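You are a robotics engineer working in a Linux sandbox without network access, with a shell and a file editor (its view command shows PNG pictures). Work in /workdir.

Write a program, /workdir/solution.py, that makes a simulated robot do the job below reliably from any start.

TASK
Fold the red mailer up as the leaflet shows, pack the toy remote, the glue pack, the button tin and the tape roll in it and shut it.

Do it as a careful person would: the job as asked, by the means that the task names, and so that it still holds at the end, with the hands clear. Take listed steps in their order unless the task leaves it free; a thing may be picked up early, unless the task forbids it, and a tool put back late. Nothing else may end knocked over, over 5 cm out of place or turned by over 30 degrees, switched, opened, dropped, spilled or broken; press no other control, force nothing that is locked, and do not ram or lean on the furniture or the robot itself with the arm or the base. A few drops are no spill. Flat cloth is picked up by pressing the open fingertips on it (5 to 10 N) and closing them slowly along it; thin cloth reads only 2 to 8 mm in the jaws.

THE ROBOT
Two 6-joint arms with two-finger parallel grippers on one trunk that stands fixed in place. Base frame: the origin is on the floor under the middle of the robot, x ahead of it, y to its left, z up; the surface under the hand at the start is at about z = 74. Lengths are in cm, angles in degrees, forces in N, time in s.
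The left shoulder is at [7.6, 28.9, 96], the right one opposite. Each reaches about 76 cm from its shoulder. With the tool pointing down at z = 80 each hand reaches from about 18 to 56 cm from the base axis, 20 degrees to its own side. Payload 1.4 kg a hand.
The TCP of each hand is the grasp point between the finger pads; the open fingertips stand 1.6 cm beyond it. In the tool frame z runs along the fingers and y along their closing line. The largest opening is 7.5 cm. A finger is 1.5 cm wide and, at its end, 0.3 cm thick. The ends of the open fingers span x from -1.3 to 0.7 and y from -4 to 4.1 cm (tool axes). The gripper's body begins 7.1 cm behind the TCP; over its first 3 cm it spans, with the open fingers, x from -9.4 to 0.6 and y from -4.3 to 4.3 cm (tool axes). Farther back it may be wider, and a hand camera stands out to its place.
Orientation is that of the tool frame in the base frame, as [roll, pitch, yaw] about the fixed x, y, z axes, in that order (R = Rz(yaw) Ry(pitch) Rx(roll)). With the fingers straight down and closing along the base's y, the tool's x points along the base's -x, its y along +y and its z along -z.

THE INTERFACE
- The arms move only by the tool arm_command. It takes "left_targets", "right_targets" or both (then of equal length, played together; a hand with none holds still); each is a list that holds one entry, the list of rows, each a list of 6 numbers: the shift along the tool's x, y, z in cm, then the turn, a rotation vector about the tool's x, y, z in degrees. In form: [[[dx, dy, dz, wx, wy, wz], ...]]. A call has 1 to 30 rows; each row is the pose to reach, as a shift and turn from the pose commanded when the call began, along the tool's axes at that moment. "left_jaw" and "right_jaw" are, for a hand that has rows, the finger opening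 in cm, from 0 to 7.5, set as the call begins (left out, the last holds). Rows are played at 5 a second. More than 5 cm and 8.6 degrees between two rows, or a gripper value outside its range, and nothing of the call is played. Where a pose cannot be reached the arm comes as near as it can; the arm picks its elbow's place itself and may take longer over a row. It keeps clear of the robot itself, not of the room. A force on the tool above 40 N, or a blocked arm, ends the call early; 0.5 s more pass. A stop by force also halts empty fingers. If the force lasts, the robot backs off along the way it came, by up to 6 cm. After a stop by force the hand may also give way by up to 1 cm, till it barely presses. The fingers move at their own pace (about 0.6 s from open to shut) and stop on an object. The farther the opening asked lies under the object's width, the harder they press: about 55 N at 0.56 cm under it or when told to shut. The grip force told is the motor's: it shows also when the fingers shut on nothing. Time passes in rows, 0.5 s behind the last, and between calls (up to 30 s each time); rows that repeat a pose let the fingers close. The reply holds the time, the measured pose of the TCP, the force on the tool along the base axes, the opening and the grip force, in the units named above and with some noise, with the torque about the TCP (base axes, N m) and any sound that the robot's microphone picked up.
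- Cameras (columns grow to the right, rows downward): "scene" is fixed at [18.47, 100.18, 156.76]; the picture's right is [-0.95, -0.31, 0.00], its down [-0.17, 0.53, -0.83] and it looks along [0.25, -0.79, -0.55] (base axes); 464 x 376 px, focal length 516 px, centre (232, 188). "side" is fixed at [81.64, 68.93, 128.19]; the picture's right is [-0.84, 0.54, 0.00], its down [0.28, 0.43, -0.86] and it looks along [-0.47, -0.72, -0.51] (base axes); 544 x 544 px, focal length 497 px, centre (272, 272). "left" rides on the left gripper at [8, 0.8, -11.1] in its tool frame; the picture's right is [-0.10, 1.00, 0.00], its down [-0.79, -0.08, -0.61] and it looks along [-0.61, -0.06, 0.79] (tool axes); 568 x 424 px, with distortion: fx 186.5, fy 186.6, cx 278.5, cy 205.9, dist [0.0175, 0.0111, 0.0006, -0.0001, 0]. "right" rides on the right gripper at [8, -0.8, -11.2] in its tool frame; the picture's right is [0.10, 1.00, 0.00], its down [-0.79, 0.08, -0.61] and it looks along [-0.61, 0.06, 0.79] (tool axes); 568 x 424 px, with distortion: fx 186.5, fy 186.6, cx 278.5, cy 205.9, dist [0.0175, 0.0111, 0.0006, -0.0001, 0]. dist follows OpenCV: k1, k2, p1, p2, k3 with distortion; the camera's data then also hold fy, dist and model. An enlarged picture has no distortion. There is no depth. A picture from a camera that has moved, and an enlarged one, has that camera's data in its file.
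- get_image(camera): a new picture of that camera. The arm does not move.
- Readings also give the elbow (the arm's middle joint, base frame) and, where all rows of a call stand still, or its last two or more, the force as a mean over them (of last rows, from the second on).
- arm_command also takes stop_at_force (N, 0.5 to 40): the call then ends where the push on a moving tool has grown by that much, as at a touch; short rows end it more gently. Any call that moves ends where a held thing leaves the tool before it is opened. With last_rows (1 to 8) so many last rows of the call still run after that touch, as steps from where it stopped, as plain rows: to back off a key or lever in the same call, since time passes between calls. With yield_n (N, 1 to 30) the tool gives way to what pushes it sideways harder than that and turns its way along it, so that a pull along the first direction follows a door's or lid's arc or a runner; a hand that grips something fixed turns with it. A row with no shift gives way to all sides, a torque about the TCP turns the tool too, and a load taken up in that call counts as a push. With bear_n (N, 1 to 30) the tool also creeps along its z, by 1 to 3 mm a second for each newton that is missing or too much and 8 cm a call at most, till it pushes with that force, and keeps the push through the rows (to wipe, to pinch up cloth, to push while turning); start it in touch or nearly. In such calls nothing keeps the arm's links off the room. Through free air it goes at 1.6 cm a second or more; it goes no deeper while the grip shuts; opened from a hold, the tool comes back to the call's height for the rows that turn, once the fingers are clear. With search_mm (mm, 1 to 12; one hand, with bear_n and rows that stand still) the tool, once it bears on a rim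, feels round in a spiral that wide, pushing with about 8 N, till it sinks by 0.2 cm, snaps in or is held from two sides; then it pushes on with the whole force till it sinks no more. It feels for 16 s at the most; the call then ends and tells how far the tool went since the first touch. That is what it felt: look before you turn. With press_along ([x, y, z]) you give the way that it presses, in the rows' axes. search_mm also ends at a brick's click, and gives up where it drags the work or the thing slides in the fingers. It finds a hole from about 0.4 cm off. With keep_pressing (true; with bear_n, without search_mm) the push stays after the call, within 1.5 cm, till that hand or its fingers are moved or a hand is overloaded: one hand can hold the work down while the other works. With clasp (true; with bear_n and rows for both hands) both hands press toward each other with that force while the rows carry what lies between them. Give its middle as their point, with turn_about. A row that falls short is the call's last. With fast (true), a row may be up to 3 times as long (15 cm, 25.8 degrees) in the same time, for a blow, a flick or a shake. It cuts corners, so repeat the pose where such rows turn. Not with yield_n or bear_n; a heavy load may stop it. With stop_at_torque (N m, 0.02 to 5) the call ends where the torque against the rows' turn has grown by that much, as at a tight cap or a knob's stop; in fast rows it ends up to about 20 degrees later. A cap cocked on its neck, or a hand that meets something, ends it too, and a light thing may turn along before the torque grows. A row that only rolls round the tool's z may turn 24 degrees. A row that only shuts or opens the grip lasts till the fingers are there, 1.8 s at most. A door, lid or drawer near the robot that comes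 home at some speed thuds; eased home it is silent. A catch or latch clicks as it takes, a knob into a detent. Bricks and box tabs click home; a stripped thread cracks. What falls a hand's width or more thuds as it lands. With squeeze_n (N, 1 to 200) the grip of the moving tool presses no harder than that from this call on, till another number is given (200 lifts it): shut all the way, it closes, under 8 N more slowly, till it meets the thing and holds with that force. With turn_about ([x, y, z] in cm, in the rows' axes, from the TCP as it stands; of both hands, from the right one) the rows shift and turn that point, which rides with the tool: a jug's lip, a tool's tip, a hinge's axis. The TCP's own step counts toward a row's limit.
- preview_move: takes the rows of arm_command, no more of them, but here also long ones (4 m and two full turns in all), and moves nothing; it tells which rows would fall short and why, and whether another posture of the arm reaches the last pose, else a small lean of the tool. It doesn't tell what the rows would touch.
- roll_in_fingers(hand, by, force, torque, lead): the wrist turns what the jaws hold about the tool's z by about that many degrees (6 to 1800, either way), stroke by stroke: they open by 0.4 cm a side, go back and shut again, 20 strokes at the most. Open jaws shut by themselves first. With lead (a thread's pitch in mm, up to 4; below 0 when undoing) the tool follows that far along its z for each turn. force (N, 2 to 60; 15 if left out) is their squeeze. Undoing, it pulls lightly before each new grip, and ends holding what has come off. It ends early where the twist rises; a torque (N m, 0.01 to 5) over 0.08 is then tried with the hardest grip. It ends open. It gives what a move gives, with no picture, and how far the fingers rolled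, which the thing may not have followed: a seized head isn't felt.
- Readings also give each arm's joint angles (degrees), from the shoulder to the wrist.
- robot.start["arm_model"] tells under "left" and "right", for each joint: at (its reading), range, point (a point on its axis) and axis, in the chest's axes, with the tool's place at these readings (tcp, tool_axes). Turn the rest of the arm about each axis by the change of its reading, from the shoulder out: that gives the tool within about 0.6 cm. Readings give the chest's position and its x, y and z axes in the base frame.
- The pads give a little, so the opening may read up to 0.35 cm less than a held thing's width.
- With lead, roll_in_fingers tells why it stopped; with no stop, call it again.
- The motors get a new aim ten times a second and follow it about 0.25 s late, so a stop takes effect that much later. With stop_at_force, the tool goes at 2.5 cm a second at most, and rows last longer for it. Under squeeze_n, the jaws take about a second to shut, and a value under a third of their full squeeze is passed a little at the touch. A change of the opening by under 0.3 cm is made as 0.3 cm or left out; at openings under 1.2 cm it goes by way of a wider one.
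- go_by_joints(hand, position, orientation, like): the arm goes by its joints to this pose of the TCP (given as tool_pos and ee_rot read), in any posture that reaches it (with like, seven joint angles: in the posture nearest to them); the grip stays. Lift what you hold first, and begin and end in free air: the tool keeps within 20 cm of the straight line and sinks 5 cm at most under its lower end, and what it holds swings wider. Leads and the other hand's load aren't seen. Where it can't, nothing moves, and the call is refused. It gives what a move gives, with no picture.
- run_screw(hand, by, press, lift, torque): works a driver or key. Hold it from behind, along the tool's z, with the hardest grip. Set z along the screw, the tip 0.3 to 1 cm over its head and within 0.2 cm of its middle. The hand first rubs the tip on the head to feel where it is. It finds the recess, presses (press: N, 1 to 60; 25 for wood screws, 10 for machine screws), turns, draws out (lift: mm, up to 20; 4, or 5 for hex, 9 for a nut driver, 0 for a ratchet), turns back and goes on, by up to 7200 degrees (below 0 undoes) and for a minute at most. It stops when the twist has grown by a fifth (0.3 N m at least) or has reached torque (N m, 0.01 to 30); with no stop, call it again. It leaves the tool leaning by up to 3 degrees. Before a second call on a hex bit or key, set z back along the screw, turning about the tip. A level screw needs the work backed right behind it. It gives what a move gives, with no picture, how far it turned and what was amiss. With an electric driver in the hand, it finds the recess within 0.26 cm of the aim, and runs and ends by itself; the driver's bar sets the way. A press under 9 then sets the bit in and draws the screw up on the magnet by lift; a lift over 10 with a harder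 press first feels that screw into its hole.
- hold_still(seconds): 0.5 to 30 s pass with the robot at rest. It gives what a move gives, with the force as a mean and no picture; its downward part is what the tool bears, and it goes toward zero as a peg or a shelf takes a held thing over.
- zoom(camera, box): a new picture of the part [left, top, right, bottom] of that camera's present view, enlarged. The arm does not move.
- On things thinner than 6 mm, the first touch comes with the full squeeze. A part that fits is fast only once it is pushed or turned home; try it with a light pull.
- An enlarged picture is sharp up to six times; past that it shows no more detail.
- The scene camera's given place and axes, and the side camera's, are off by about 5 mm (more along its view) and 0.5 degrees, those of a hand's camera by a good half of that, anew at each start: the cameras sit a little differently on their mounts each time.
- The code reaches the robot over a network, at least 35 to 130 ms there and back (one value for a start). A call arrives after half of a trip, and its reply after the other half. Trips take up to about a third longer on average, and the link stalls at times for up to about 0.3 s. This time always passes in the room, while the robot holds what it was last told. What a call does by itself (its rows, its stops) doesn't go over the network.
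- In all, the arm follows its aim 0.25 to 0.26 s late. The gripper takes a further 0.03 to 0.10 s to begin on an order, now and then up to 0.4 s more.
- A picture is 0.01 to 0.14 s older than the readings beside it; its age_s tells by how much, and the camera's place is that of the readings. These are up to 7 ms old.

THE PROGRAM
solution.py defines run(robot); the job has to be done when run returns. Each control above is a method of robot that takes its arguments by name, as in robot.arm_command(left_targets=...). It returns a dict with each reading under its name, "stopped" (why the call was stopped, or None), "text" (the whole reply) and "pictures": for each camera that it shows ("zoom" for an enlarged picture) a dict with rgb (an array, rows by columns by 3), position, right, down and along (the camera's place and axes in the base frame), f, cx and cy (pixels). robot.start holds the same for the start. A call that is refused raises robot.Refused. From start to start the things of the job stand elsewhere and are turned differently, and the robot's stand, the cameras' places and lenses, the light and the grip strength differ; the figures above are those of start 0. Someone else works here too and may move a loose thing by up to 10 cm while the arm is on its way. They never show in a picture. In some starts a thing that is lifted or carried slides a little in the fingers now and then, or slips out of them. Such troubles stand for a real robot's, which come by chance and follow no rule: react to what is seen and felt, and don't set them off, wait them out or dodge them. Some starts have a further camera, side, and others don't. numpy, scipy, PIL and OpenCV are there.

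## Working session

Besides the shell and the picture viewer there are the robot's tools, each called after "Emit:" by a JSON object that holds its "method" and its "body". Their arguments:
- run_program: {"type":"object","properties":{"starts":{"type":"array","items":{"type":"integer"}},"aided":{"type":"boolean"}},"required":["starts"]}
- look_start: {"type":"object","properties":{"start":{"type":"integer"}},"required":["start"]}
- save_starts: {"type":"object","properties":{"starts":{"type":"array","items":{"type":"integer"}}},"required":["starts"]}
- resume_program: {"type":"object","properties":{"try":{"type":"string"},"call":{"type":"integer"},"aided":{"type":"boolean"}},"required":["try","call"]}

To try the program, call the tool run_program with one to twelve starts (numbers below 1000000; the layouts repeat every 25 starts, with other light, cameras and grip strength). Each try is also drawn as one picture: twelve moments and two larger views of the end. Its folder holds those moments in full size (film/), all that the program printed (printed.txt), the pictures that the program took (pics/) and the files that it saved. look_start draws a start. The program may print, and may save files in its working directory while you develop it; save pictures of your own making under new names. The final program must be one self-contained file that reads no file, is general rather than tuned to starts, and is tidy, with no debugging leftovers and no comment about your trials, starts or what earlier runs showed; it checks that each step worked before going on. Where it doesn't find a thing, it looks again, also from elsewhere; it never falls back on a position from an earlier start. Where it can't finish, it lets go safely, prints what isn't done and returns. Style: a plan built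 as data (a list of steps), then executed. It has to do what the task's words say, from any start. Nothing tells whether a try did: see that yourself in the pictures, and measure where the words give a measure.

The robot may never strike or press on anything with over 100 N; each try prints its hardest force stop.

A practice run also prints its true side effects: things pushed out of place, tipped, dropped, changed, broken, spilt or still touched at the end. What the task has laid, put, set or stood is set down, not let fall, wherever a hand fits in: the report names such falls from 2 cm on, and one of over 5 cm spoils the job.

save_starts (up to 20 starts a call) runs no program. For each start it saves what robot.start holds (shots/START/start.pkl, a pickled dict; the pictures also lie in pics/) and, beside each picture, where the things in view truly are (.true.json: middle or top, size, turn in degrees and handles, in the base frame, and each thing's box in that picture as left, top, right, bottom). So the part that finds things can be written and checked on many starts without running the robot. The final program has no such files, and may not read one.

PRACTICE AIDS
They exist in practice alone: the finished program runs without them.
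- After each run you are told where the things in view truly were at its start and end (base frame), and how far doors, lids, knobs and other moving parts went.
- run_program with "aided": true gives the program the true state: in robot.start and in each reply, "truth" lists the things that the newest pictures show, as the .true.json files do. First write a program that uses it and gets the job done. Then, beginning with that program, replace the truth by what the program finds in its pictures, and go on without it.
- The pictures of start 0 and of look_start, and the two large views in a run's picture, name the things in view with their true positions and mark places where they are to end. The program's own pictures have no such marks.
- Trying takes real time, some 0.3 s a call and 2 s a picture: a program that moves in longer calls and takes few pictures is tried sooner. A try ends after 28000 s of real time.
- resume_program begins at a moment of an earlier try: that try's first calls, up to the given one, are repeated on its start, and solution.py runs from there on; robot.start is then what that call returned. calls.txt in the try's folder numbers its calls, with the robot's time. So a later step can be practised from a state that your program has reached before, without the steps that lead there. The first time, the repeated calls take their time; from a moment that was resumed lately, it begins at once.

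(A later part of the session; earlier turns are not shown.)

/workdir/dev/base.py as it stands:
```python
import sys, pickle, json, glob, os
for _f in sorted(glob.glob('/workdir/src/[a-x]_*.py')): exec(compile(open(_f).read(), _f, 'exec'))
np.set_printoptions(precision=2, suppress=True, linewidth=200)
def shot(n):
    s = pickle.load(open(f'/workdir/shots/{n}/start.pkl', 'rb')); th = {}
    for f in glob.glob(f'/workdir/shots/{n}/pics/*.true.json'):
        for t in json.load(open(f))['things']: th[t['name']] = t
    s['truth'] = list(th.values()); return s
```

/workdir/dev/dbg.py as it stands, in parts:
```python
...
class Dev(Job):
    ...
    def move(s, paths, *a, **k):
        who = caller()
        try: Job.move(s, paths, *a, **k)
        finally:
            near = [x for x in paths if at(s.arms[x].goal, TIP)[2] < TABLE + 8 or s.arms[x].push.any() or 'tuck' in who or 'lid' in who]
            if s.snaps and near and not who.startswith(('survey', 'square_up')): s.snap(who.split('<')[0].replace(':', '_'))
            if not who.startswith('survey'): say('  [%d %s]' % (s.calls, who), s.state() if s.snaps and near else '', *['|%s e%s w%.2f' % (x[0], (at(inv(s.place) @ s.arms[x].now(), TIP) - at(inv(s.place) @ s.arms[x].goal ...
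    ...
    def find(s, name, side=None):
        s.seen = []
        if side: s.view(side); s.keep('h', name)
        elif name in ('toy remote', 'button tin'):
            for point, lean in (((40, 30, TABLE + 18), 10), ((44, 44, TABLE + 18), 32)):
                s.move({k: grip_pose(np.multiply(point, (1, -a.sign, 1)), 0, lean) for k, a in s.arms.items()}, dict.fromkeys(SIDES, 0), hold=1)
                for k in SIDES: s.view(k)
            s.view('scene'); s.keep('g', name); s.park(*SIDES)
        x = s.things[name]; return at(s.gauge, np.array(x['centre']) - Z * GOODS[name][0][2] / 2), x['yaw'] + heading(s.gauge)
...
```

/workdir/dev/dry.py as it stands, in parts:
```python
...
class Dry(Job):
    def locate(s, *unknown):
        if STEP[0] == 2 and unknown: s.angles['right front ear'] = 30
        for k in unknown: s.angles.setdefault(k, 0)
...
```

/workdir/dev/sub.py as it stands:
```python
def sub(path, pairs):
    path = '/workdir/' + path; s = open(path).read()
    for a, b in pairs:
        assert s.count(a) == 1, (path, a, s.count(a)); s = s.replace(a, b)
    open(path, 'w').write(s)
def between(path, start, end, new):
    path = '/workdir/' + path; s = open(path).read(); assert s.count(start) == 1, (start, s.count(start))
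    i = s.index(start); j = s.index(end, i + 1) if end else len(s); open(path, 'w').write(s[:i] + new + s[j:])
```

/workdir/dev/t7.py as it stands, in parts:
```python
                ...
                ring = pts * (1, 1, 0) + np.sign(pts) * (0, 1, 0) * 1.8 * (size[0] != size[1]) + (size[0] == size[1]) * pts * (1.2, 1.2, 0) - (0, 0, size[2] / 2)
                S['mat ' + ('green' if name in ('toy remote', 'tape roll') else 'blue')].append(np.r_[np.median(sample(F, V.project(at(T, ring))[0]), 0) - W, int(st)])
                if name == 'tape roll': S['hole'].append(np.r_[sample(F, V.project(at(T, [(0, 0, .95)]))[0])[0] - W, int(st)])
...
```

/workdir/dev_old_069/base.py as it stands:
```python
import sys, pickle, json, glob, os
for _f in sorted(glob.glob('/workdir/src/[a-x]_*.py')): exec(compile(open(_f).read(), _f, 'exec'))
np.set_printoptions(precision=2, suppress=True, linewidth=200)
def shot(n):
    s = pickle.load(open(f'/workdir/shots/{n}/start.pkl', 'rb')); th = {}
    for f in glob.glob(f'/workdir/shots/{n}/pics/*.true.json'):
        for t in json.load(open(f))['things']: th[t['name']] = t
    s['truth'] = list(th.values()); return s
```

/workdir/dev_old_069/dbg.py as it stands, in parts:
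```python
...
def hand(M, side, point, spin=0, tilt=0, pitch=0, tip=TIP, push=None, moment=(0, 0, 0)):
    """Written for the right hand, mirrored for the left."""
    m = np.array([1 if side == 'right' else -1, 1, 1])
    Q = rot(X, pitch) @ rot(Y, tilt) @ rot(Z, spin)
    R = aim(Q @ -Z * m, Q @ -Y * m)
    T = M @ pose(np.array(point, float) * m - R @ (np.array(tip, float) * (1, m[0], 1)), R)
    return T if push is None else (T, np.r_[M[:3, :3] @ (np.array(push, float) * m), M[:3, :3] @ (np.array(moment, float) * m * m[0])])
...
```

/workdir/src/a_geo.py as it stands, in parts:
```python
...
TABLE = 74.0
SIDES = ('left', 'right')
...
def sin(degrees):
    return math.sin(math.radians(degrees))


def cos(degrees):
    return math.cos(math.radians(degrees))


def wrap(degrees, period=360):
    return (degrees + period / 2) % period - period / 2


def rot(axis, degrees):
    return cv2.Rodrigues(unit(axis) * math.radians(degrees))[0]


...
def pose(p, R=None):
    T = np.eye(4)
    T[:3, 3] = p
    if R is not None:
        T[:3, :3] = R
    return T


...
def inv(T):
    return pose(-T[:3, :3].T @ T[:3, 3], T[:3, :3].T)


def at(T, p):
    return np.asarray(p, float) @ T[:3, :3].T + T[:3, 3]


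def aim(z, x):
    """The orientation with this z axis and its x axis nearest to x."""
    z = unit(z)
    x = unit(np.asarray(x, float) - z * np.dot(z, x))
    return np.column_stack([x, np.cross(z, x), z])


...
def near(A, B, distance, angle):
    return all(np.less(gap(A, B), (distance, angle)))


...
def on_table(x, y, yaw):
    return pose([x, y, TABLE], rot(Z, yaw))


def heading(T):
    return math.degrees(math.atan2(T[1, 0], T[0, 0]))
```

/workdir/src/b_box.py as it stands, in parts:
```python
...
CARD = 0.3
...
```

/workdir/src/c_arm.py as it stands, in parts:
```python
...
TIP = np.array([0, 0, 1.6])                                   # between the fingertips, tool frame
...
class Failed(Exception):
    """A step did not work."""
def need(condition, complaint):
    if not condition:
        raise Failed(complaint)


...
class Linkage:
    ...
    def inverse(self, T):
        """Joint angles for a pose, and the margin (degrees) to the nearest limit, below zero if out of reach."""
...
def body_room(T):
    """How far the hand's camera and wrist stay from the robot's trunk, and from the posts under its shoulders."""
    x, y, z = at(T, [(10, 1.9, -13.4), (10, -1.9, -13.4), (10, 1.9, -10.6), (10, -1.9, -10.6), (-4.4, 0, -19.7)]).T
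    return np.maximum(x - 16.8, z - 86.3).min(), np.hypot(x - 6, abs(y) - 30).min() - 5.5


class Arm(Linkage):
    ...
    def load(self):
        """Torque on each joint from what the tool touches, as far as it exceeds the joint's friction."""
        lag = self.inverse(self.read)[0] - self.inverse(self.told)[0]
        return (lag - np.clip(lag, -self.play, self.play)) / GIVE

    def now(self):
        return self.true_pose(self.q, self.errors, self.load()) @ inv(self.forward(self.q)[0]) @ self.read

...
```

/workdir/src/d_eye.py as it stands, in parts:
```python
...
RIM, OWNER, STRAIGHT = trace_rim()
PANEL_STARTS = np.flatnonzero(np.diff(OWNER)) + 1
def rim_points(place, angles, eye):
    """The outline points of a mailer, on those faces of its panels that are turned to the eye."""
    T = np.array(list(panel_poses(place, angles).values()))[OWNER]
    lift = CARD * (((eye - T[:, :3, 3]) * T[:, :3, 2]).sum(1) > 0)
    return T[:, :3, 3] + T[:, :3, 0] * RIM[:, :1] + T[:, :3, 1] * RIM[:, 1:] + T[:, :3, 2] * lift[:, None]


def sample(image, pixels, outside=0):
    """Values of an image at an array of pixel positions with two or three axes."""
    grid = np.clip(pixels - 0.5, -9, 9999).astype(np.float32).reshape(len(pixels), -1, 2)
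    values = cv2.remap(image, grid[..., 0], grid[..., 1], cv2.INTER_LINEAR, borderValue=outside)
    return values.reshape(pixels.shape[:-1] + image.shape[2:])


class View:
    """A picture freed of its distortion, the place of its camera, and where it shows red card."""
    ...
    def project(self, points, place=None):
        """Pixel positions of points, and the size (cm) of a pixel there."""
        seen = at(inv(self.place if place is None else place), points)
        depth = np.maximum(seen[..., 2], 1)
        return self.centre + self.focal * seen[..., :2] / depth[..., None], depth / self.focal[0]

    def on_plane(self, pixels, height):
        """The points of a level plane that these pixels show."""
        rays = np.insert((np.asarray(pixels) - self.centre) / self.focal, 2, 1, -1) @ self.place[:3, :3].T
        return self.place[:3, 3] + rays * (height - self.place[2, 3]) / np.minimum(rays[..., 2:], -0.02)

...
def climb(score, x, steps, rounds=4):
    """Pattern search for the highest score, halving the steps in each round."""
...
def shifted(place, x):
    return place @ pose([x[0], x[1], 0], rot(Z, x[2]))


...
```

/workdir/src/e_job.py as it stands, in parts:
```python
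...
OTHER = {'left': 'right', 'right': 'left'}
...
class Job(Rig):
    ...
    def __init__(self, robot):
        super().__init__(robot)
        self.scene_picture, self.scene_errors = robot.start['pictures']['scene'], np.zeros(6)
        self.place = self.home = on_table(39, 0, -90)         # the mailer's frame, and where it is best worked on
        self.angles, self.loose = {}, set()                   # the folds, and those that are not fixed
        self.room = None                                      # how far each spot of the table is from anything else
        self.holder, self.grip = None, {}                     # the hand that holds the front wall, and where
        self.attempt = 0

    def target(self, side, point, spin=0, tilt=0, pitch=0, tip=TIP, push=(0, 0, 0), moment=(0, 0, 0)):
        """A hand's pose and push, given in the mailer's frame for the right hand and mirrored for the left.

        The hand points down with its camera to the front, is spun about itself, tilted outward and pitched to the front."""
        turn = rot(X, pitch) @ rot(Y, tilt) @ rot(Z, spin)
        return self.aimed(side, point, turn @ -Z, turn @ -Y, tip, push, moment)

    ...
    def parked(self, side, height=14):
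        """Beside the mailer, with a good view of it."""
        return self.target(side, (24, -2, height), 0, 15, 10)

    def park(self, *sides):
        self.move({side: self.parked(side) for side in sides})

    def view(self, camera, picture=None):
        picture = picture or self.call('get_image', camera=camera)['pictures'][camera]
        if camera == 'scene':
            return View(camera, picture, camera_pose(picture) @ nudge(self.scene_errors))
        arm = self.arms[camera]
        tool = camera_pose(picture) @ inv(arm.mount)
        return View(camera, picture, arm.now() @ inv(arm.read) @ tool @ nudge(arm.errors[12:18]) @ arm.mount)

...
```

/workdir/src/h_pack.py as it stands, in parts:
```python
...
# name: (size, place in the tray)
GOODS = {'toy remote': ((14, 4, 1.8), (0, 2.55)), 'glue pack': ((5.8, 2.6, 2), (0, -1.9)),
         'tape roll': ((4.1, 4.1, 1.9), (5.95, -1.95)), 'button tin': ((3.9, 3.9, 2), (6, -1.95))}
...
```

View /tmp/b.png

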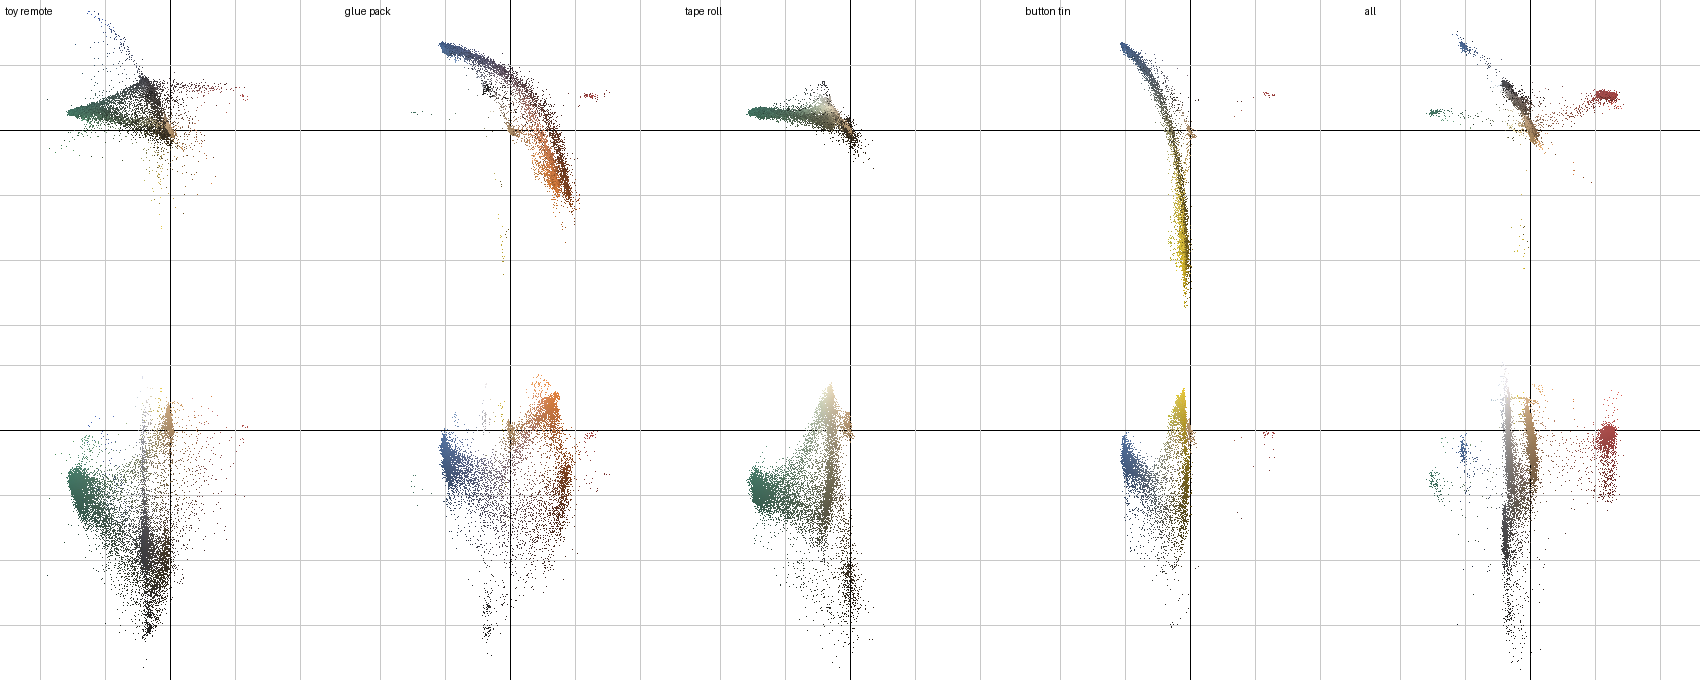

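```bash
cd /workdir && cat > src/g_goods.py <<'EOF'

# ---------------------------------------------------------------- seeing the goods
# A thing's pose is that of the middle of its underside, with x along its length.

SIZES = {'toy remote': (14, 4, 1.8), 'glue pack': (5.8, 2.6, 2), 'tape roll': (4.1, 4.1, 1.9), 'button tin': (3.9, 3.9, 2)}
MAT, CORE = 0.8, 2.3                                          # the thickness of a mat, the width of the tape roll's hole


def ramp(values, zero, one):
    return np.clip((values - zero) / (one - zero), 0, 1)


def colours(view, name):
    """Where a picture has the colour of a thing (for the tape roll: of its hole), what may border on it, and that of a mat."""
    logs = np.log(view.colour + 10)
    tints = np.stack([logs[..., 0] - logs[..., 1], logs[..., 2] - logs[..., 1], logs.max(2)])
    wood = (abs(tints[0] - 0.22) < 0.17) & (abs(tints[1] + 0.4) < 0.27) & (tints[2] > 4.3)
    red, blue, light = tints - (np.median(tints[:, wood], 1) if wood.mean() > 0.03 else np.array([0.2, -0.3, 5.2]))[:, None, None]
    plain = ramp(red, -0.48, -0.34) * ramp(red, 0.35, 0.2)
    own = {'toy remote': plain * ramp(1.2 * blue - light, 0.6, 0.8),
           'glue pack': ramp(red + 0.3 * blue, 0.04, 0.12) * ramp(red - blue, 0.25, 0.4) * ramp(blue, 0.15, 0),
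           'button tin': ramp(blue, -0.25, -0.45) * ramp(red + 0.3 * blue, 0.08, 0),
           'tape roll': ramp(light - cv2.dilate(light, np.ones((25, 25))), -0.5, -0.9)}[name]
    border = (1 - own) * (plain * ramp(blue, -0.2, -0.05) if name == 'tape roll' else 1)
    return own, border, ramp(red, -0.3, -0.4)


def outline(size, grown=0):
    """Points round a thing's underside."""
    ways = np.array([(cos(angle), sin(angle), 0) for angle in range(10, 370, 20)])
    return (ways if size[0] == size[1] else np.sign(ways)) * (np.array(size) / 2 + grown)


def cover(view, name, thing, grown=0):
    """The pixels that a thing covers (for the tape roll: the top of its hole)."""
    size, mask = SIZES[name], np.zeros(view.card.shape, np.uint8)
    rim, levels = (outline((CORE, CORE, 0), grown), size[2:]) if name == 'tape roll' else (outline(size, grown), (0, size[2]))
    pixels = view.project(at(thing, np.concatenate([rim + level * Z for level in levels])))[0]
    return cv2.fillConvexPoly(mask, cv2.convexHull(np.round((np.clip(pixels, -2000, 2000) - 0.5) * 8).astype(np.int32)), 1, shift=3)


def fit_thing(view, name, guess, own, border):
    """Shifts a thing in its own plane to fit the picture; returns how well it then does (0 to 1), and its pose."""
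    area, evidence = cover(view, name, guess).sum() + 1, (2 * own - 1).astype(np.float32)

    def score(x):
        return cv2.sumElems(evidence * cover(view, name, shifted(guess, x)))[0] / area - 0.01 * np.hypot(*x[:2])

    thing = shifted(guess, climb(score, np.zeros(3), [0.6, 0.6, 8 * (SIZES[name][0] != SIZES[name][1])])[0])
    inside = cover(view, name, thing, -0.2) > 0
    around = cover(view, name, thing, 0.7) > cover(view, name, thing, 0.25)
    whole = inside.sum() > 15 and around.any() and not (inside[[0, -1]].any() or inside[:, [0, -1]].any())
    return whole and own[inside].mean() * border[around].mean(), thing


def patches(view, name, own):
    """Rough poses for the patches of a thing's colour that are about its size."""
    length, width, height = (CORE, CORE, 2 * SIZES[name][2]) if name == 'tape roll' else SIZES[name]
    for contour in cv2.findContours((own > 0.5).astype(np.uint8), cv2.RETR_LIST, cv2.CHAIN_APPROX_SIMPLE)[0]:
        points = view.on_plane(contour[:, 0] + 0.5, TABLE + MAT + height / 2)[:, :2].astype(np.float32)
        (x, y), sides, yaw = cv2.minAreaRect(points)
        if 0.6 * length < max(sides) < length + 4.5 and 0.5 * width < min(sides) < width + 4 and 15 < x < 85 and abs(y) < 70:
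            yield from (pose(MAT * Z) @ on_table(x, y, yaw + 90 * (sides[1] > sides[0]) + turn) for turn in (0, 90)[:1 + (4.5 < length < 7)])


def in_tray(job, thing):
    return np.all(abs(at(inv(job.place), thing[:3, 3])[:2]) < (10.5, 5.4))


def spot(job, view, name, guesses=()):
    """The best fit of a thing that lies on a mat, on the table or in the tray."""
    own, border, mat = colours(view, name)
    fits = [fit_thing(view, name, guess, own, border) for guess in (*guesses, *patches(view, name, own))]
    quality, thing = max(fits, key=lambda fit: fit[0], default=(0, None))
    if not quality:
        return 0, None
    on_mat = sample(mat, view.project(at(thing, outline(SIZES[name], 1.3)))[0]).mean() > 0.25
    ray = at(thing, SIZES[name][2] / 2 * Z) - view.place[:3, 3]
    drop = TABLE + (CARD if in_tray(job, thing) else MAT * on_mat) - thing[2, 3]
    return fit_thing(view, name, pose(ray * drop / ray[2]) @ thing, own, border)
EOF
cat > dev/t9.py <<'EOF'
exec(open('/workdir/dev/base.py').read()); import time
class J: pass
for f in sys.argv[1:]:
    d = pickle.load(open(f, 'rb')); job = J(); job.place = d['place']
    for i, v in enumerate(d['views']):
        V = View(*v); out = []
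        for name in SIZES:
            t0 = time.time(); q, T = spot(job, V, name); t = d['things'][name]; true = d['gauge'] @ pose(np.array(t['centre']) - Z * SIZES[name][2] / 2, rot(Z, t['yaw']))
            if q > .25: out.append('%s %.2f %s%s' % (name.split()[-1], q, (T[:3, 3] - true[:3, 3]).round(1).tolist(), ' %.0f' % wrap(heading(T) - heading(true), 180) if SIZES[name][0] > 5 else ''))
        print(f.split('start')[1], v[0][0], *out, sep=' | ')
EOF
python3 dev/t9.py runs/082_start{0,3}/[gh]*.pkl 2>&1 | sed 's/, / /g'
```

```text
0/g398.pkl | l | remote 0.80 [0.2 0.0 0.0] -0 | roll 0.97 [0.0 -0.1 0.0]
0/g398.pkl | r | pack 0.74 [0.6 -0.2 0.0] 13 | tin 0.89 [0.2 -0.2 0.0]
0/g398.pkl | l | roll 0.94 [-0.1 -0.1 0.0]
0/g398.pkl | r | pack 0.73 [0.3 0.1 0.0] -12 | tin 0.91 [0.3 -0.0 0.0]
0/g398.pkl | s | remote 0.29 [9.2 -79.4 -0.8] 62 | pack 0.66 [0.3 -1.6 0.0] -14 | roll 0.86 [0.2 -0.5 0.0] | tin 0.51 [-0.1 -1.1 0.0]
0/g470.pkl | l | pack 0.73 [1.1 -0.3 0.0] 17
0/g470.pkl | r | remote 0.79 [0.2 0.8 0.0] -0 | pack 0.98 [0.2 0.2 0.0] 2 | tin 0.88 [0.6 -0.2 0.0]
0/g470.pkl | l
0/g470.pkl | r | roll 0.48 [44.3 -16.2 -0.2] | tin 0.92 [0.2 -0.1 0.0]
0/g470.pkl | s | remote 0.30 [8.7 -46.5 -0.3] 8 | pack 0.85 [0.4 -1.2 0.0] -7 | roll 0.65 [19.1 -2.7 -0.2] | tin 0.50 [-0.1 -1.1 0.0]
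0/h402.pkl | l | remote 0.75 [0.3 0.0 0.0] 0 | roll 0.99 [-0.1 -0.1 0.0]
0/h411.pkl | l | roll 0.51 [-27.7 -32.1 -0.8]
0/h424.pkl | r | pack 0.91 [0.2 0.0 0.0] 4
0/h432.pkl | r | remote 0.52 [5.7 -6.4 -0.3] 76 | pack 0.46 [-0.6 8.1 -8.2] -1 | roll 0.53 [0.4 -0.1 0.0]
0/h445.pkl | l | roll 1.00 [-0.1 -0.1 0.0]
0/h453.pkl | l | pack 0.52 [14.2 7.1 -0.3] -65 | roll 0.43 [6.8 -10.1 -8.3]
0/h474.pkl | r | tin 0.98 [0.2 -0.2 0.0]
0/h482.pkl | r
3/g383.pkl | l | remote 0.78 [0.1 0.1 0.0] -3 | roll 0.58 [-8.7 -48.8 -0.8]
3/g383.pkl | r | pack 0.71 [0.4 0.0 0.0] -10 | roll 0.29 [-5.5 -6.6 -0.8] | tin 0.96 [0.3 -0.1 0.0]
3/g383.pkl | l | remote 0.79 [0.3 -0.0 0.0] -2 | roll 0.78 [-0.0 0.1 0.0]
3/g383.pkl | r | pack 0.75 [0.3 0.4 0.0] -10
3/g383.pkl | s | remote 0.81 [-0.0 -0.4 0.0] -0 | pack 0.58 [-3.6 44.2 -0.5] -75 | roll 0.86 [-0.1 -0.3 0.0] | tin 0.48 [-0.5 0.0 0.0]
3/g455.pkl | l | remote 0.73 [0.4 -0.8 0.0] 2 | pack 0.81 [0.3 -0.1 0.0] 1 | roll 0.54 [0.2 0.2 0.0]
3/g455.pkl | r | remote 0.71 [0.5 1.4 0.0] -2 | pack 0.96 [0.3 0.1 0.0] -1 | roll 0.65 [-0.3 0.0 0.0] | tin 0.96 [0.3 -0.1 0.0]
3/g455.pkl | l
3/g455.pkl | r
3/g455.pkl | s | roll 0.43 [-8.7 16.7 -0.2] | tin 0.47 [-0.5 0.0 0.0]
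3/h387.pkl | l | remote 0.93 [-0.0 0.2 0.0] 1
3/h396.pkl | l | roll 0.54 [-11.1 -41.5 -0.8] | tin 0.68 [0.0 -4.1 -0.8]
3/h409.pkl | r | pack 0.77 [0.3 0.0 0.0] 0
3/h417.pkl | r | pack 0.45 [-0.0 8.1 -7.9] -3 | roll 0.61 [0.1 -0.0 0.0]
3/h430.pkl | l | roll 1.00 [0.0 0.0 0.0]
3/h438.pkl | l | pack 0.52 [0.5 -0.3 0.0] 1
3/h459.pkl | r | tin 0.93 [0.3 -0.1 0.0]
3/h467.pkl | r | roll 0.43 [5.2 -2.3 0.0]
```

```bash
cd /workdir && cat > src/h_pack.py <<'EOF'

# ---------------------------------------------------------------- packing

SLOTS = {'toy remote': (0, 2.55), 'glue pack': (0, -1.9), 'tape roll': (6, -1.95), 'button tin': (6, -1.95)}
GRIP_HEIGHT = 0.75


def grip_pose(point, bearing, lean, roll=0):
    """The fingertips at a point, leaning from the vertical toward a bearing."""
    ahead = np.array([cos(bearing), sin(bearing), 0])
    R = rot(ahead, roll) @ aim(ahead * sin(lean) - Z * cos(lean), -ahead)
    return pose(point - R @ TIP, R)


def over_tray(job, side):
    """The way to where a hand's camera looks down into the tray."""
    return [job.target(side, (12, -3, 11), 60, 15, 15), job.target(side, (-2, -1, 9), 90, 12, 15)]


def lookouts(job):
    """Takes the hands from one lookout over the table to the next; gives the views at each."""
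    for x, y, z, bearing, lean in ((40, 30, 18, 0, 10), (44, 44, 18, 0, 32), (36, 44, 18, 30, 12), (42, 30, 22, -5, 42)):
        job.move({side: grip_pose((x, -arm.sign * y, TABLE + z), -arm.sign * bearing, lean) for side, arm in job.arms.items()},
                 dict.fromkeys(SIDES, 0), hold=1)
        yield list(map(job.view, SIDES))
    job.park(*SIDES)
    yield list(map(job.view, SIDES))
    for side in SIDES:
        job.move({side: over_tray(job, side)}, {side: 6}, hold=1)
        view = job.view(side)
        job.move({side: [over_tray(job, side)[0], job.parked(side)]})
        yield [view]


def look_for(job, name):
    best, thing = 0, None
    for views in lookouts(job):
        best, thing = max([(best, thing), *(spot(job, view, name) for view in views)], key=lambda fit: fit[0])
        if best > 0.68:
            break
    need(best > 0.4, f'the {name} is not seen')
    return thing


def lies_well(job, name, thing):
    """Whether a thing lies in the tray, clear of where the wings and the tuck flap go."""
    u, v, _ = at(inv(job.place) @ thing, outline(SIZES[name])).T
    return in_tray(job, thing) and abs(u).max() < 9.2 and v.min() > -4.75


def hand_meets(T, opening, points):
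    """Whether any of the points lies in the fingers, the body or the camera of a hand."""
    x, y, back = (at(inv(T), points) * (1, 1, -1) + TIP).T
    fingers = (back > 0) & (back < 9) & (x > -1.5 - 0.8 * back) & (x < 0.9) & (abs(y) < opening / 2 + 0.4 + 0.3 * back)
    body = (back > 8) & (back < 24) & (x > -10) & (x < 1.2) & (abs(y) < 5.5)
    camera = (back > 11) & (back < 16) & (x > 0) & (x < 11) & (abs(y) < 3)
    return (fingers | body | camera).any()


def choose_grip(job, side, name, thing):
    """The easiest grip that the arm reaches clear of the mailer: its pose, its lean, and whether it spans the thing's width."""
    arm, (length, width, _), point = job.arms[side], SIZES[name], thing[:3, 3] + GRIP_HEIGHT * Z
    outward = math.degrees(math.atan2(point[1] + 30 * arm.sign, point[0] - 6))
    if length == width:
        ways = [(outward + turn, False) for turn in range(-120, 121, 15)]
    else:
        ways = [(heading(thing) + turn, turn % 180 == 0) for turn in range(0, 360, 180 if length > 7 else 90)]
    grips = [(abs(lean - (0 if length > 7 else 21)) + 3 * abs(roll) + abs(wrap(bearing - outward)) / 10 + 15 * across, bearing, lean, roll, across)
             for bearing, across in ways for lean in range(0, 50, 3) for roll in (0, -7, 7, -14, 14)]
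    rim = rim_points(job.place, job.angles, 99 * Z)
    middles = np.array([part.mean(0) for part in np.split(rim, PANEL_STARTS)])[OWNER]
    card = np.concatenate([middles + share * (rim - middles) for share in (1, 0.7, 0.4)])
    for _, bearing, lean, roll, across in sorted(grips):
        T = grip_pose(point, bearing, lean, roll)
        if all(arm.inverse(U)[1] > 5 and min(body_room(U)) > 1 and not hand_meets(U, 7, card) for U in (T, T @ pose(-5 * Z), pose(3 * Z) @ T)):
            return T, lean, across
    raise Failed(f'the {name} is out of reach')


def pick_up(job, side, name, thing):
    """Looks at a thing from close by, grips it gently and lifts it; returns the grip's lean and whether it spans the width."""
    arm, hover = job.arms[side], None
    for _ in range(4):
        T, lean, across = choose_grip(job, side, name, thing)
        if hover is not None and near(hover, T @ pose(-5 * Z), 1.5, 9):
            break
        above, hover = pose(5 * Z) @ T @ pose(-5 * Z), T @ pose(-5 * Z)
        job.move({side: [above, hover]}, {side: 7.5}, hold=1)
        quality, thing = spot(job, job.view(side), name, [thing])
        need(quality > 0.5, f'the {name} is not where it was seen')
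    span = SIZES[name][across]
    job.move({side: T @ pose(-5 * Z)}, {side: min(7.5, span + 3)})
    job.move({side: T}, step=1.2, hold=1)
    job.move({side: T}, {side: 0}, hold=5, squeeze_n=10)
    need(1.4 < arm.width < span + 0.6, f'the hand missed the {name}')
    job.move({side: [pose(2 * Z) @ T, pose((8 if room_to_mailer(job, thing) < 6 else 3.5) * Z) @ T]})
    return lean, across


def room_to_mailer(job, thing):
    return (abs(at(inv(job.place), thing[:3, 3])[:2]) - (11, 5.5)).max()


def put_in(job, side, name, lean, across):
    """Carries the held thing over the wall, sets it down on the floor and lets go; returns where it should lie."""
    arm, size, held, (u, v) = job.arms[side], SIZES[name], job.arms[side].width, SLOTS[name]
    if any(other != name and size[0] == SIZES[other][1] // 1 and False for other in ()):
        pass
EOF
echo
```

```text
(no output)
```

```bash
cd /workdir && cat > /tmp/e.py <<'EOF'
exec(open('/workdir/dev/sub.py').read())
s = open('src/h_pack.py').read()
s = s[:s.index("    job.move({side: [pose(2 * Z) @ T, pose((8 if")] + '''    return lean, across


def put_in(job, side, name, lean, across):
    """Carries the gripped thing over the wall, sets it down on the floor and lets go; returns where it should lie."""
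    arm, size, (u, v) = job.arms[side], SIZES[name], SLOTS[name]
    u = -u if any(abs(thing[0, 3] - arm.sign * u) < 2 for other, thing in job.packed.items() if SLOTS[other] == (u, v)) else u
    way = (90, lean if size[0] > 7 else min(lean, 27), 22) if across else (0, -1.3 * u, 21)
    above, inside, low = (-0.5, 0.4, 1.6) if size[0] > 7 else (-3.8, -2.5, -2.4) if not across else (-2, -1.9, -1.9)
    grasp, held = inv(grip_pose(GRIP_HEIGHT * Z, 0, lean)) @ pose(0, rot(Z, 0 if across else 90)), arm.width

    def carried(v, z, u=u):
        T = job.target(side, (u, v, z), *way, tip=grasp[:3, 3] * (1, arm.sign, 1))[0]
        return pose((TABLE + z - at(T @ grasp, outline(size))[:, 2].min()) * Z) @ T

    def carry(path, **options):
        job.move({side: path}, **options)
        need(arm.width > held - 0.7, f'the {name} slipped out of the fingers')

    if abs(at(inv(job.place) @ arm.goal, TIP)[0]) > 16:
        carry([pose(1.5 * Z) @ arm.goal, pose(3.5 * Z) @ arm.goal, carried(-6, 4.3, 26)])
        carry([carried(-6, 7.5, 23), carried(-5, 7.5, u + 5), carried(above, 7.5)])
    else:
        carry([pose(2 * Z) @ arm.goal, pose(8 * Z) @ arm.goal, carried(above, 7.5)])
    view = job.view(side)
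    quality, seen = fit_thing(view, name, arm.now() @ grasp, *colours(view, name)[:2])
    if quality > 0.5:
        grasp[[0, 2], 3] += np.clip(inv(arm.now()) @ seen - grasp, -1.5, 1.5)[[0, 2], 3]
    down = carried(v, CARD)
    carry([carried(inside, 6.3), carried(low, 2.5), carried(v, 0.7), down, (down, np.r_[-1.5 * Z, 0, 0, 0])], step=1, hold=1)
    job.move({side: down}, {side: max(held, size[across]) + 0.7}, hold=3, squeeze_n=200)
    job.move({side: [carried((v + low) / 2, 2.5), carried(inside, 6.3), carried(above, 8.5)]}, step=1.5)
    return job.place @ pose([arm.sign * u, v, CARD])


def pack(job, name):
    """Finds a thing, puts it in the tray and looks whether it lies there as it should."""
    job.locate()
    thing = look_for(job, name)
    if not lies_well(job, name, thing):
        side = 'left' if thing[1, 3] > job.place[1, 3] else 'right'
        job.park(OTHER[side])
        slot = put_in(job, side, name, *pick_up(job, side, name, thing))
        job.move({side: over_tray(job, side)[-1]}, {side: 6}, hold=1)
        quality, thing = spot(job, job.view(side), name, [slot])
        job.move({side: [over_tray(job, side)[0], job.parked(side)]})
        need(quality > 0.3 and lies_well(job, name, thing), f'the {name} does not lie in its place')
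    job.packed[name] = inv(job.place) @ thing
'''
open('src/h_pack.py', 'w').write(s)
sub('src/e_job.py', [("        self.attempt = 0\n", "        self.packed = {}                                      # the goods in the tray, in the mailer's frame\n")])
EOF
python3 /tmp/e.py; grep -n "attempt" src/*.py; cat dev/dry.py
```

```text
"""dry.py layout x y yaw [first last]: plays the plan on a fake robot, reports reach and clearance trouble"""
exec(open('/workdir/dev/base.py').read()); exec(open('/workdir/dev/model.py').read())
for _f in glob.glob('/workdir/src/y_*.py'): exec(open(_f).read())
exec(open('/workdir/dev/dbg.py').read()); os.makedirs('/tmp/dry', exist_ok=True); os.chdir('/tmp/dry')
FULL = os.environ.get('FULL'); WORST = {}
def note(kind, value, more=''):
    key = (kind, STEP[0], sys._getframe(1).f_locals.get('who', ''))
    if value < WORST.get(key, (99,))[0]: WORST[key] = (value, more)
STEP = [0]
class Fake:
    class Refused(Exception): pass
    def __init__(s, n):
        s.start = shot(n); s.K = {k: Linkage(s.start, k) for k in SIDES}
        s.T = {k: read_pose(s.start, k) for k in s.K}; s.jaw = {k: 7.5 for k in s.K}; s.held = 0.25
    def reply(s):
        r = dict(stopped=None, text='t: 0 click', t=0, pictures={}, truth=[])
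        for k in s.K:
            q = s.K[k].inverse(s.T[k])[0]
            if s.job: a = s.job.arms[k]; q = a.planned
            F = s.K[k].forward(q)[0]; r[k + '_tool_pos'] = F[:3, 3]; r[k + '_ee_rot'] = Rotation.from_matrix(F[:3, :3]).as_euler('xyz', degrees=True)
            r[k + '_joint angles'] = np.insert(q, 2, 0); r[k + '_gripper_width'] = s.jaw[k] or s.held
        return r
    def arm_command(s, **kw):
        who = caller().replace('arm_command:1<', '')
        s.held = {10: 5.8 if PLAN[STEP[0]][1] is pack else 3.2, 200: 0.25}.get(kw.get('squeeze_n'), s.held); T0 = dict(s.T); N = max(len(kw[k + '_targets'][0]) for k in s.K if k + '_targets' in kw)
        for i in range(N):
            for k in s.K:
                if k + '_targets' in kw: s.T[k] = T0[k] @ nudge(kw[k + '_targets'][0][i]); s.jaw[k] = kw.get(k + '_jaw', s.jaw[k])
            if i % 3 == 0 or i == N - 1:
                S = {k: parts(s.K[k], s.T[k], s.jaw[k])[0] for k in s.K}; LK = ('motor', 'j4', 'fore', 'upper')
                if FULL:
                    C = {k: [np.vstack([P[::1 if l else 3] for n, P in S[k].items() if (n in LK) == l]) for l in (False, True)] for k in S}
                    for l1 in (0, 1):
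                        tree = cKDTree(C['left'][l1])
                        for l2 in (0, 1):
                            d = tree.query(C['right'][l2], distance_upper_bound=6)[0].min() - (0, 0.7, 1.7)[l1 + l2]
                            if d < 2.5: note('ARMS', d, ('hands', 'hand-link', 'links')[l1 + l2])
                for k in S:
                    P = np.vstack([S[k][n] for n in S[k] if n not in ('upper', 'fore')])
                    d = min(np.maximum(P[:, 0] - 16.5, P[:, 2] - 85.8).min(), np.maximum(np.hypot(S[k]['cam'][:, 0] - 6, abs(S[k]['cam'][:, 1]) - 30) - 5.5, S[k]['cam'][:, 2] - 100).min())
                    if d < 0.7: note('BODY', d, k)
        return s.reply()
    def hold_still(s, **kw): return s.reply()
class Dry(Job):
    def locate(s, *unknown):
        if STEP[0] == 2 and unknown: s.angles['right front ear'] = 30
        for k in unknown: s.angles.setdefault(k, 0)
    def find(s, name, side=None):
        x = {t['name']: t for t in s.robot.start['truth']}[name]; return np.array(x['centre']) - Z * GOODS[name][0][2] / 2, x['yaw']
    def row(s, arm, goal, push):
        T = Job.row(s, arm, goal, push); who = caller()
        if arm.margin < 3: note('IK', arm.margin, '%s %s' % (arm.side, arm.planned.round(0)))
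        if FULL:
            pp = parts(s.robot.K[arm.side], goal, s.robot.jaw[arm.side])[0]; tip = at(goal, TIP); poses = panel_poses(s.place, s.angles)
            for n, P in pp.items():
                z = P[(P - tip) @ goal[:3, 2] < -3][:, 2]
                if len(z) and z.min() < TABLE + 1: note('TABLE', z.min() - TABLE, arm.side + ' ' + n)
                if n != 'upper' and (FULL == '2' or n[:2] not in ('f+', 'f-') or abs(at(inv(s.place), tip)[2]) > 9 and not push.any()):
                    for pn, d in panel_dist(P, poses).items():
                        if d < 0.8: note('BOX', d, '%s %s %s tip %s' % (arm.side, n, pn, at(inv(s.place), tip).round(1)))
        return T
def dry(n, x, y, yaw, first=2, last=99):
    F = Fake(n); F.job = None; job = F.job = Dry(F); job.place = job.home = on_table(x, y, yaw); job.room = np.ones((160, 280), np.float32) * (GROUND[..., 0] > float(os.environ.get('EDGE', 0))); WORST.clear()
    if first == 0:
        job.place = on_table(39, 0, -90)
        for l in LOOKOUTS: job.move({k: job.target(k, *l) for k in SIDES}, dict.fromkeys(SIDES, 0))
        job.place = on_table(x, y, yaw)
    job.move({k: job.target(k, (14, -1, 11), 0, 12, 10) for k in SIDES})
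    for i, (what, step, *args) in list(enumerate(PLAN))[2:last + 1]:
        STEP[0] = i; step(job, *args)
    return [(k, v) for k, v in WORST.items() if k[1] >= first]
if __name__ == '__main__':
    a = sys.argv[1:]
    for k, v in dry(int(a[0]), *map(float, a[1:4]), *map(int, a[4:])): print(*k, '%.1f' % v[0], v[1])
```

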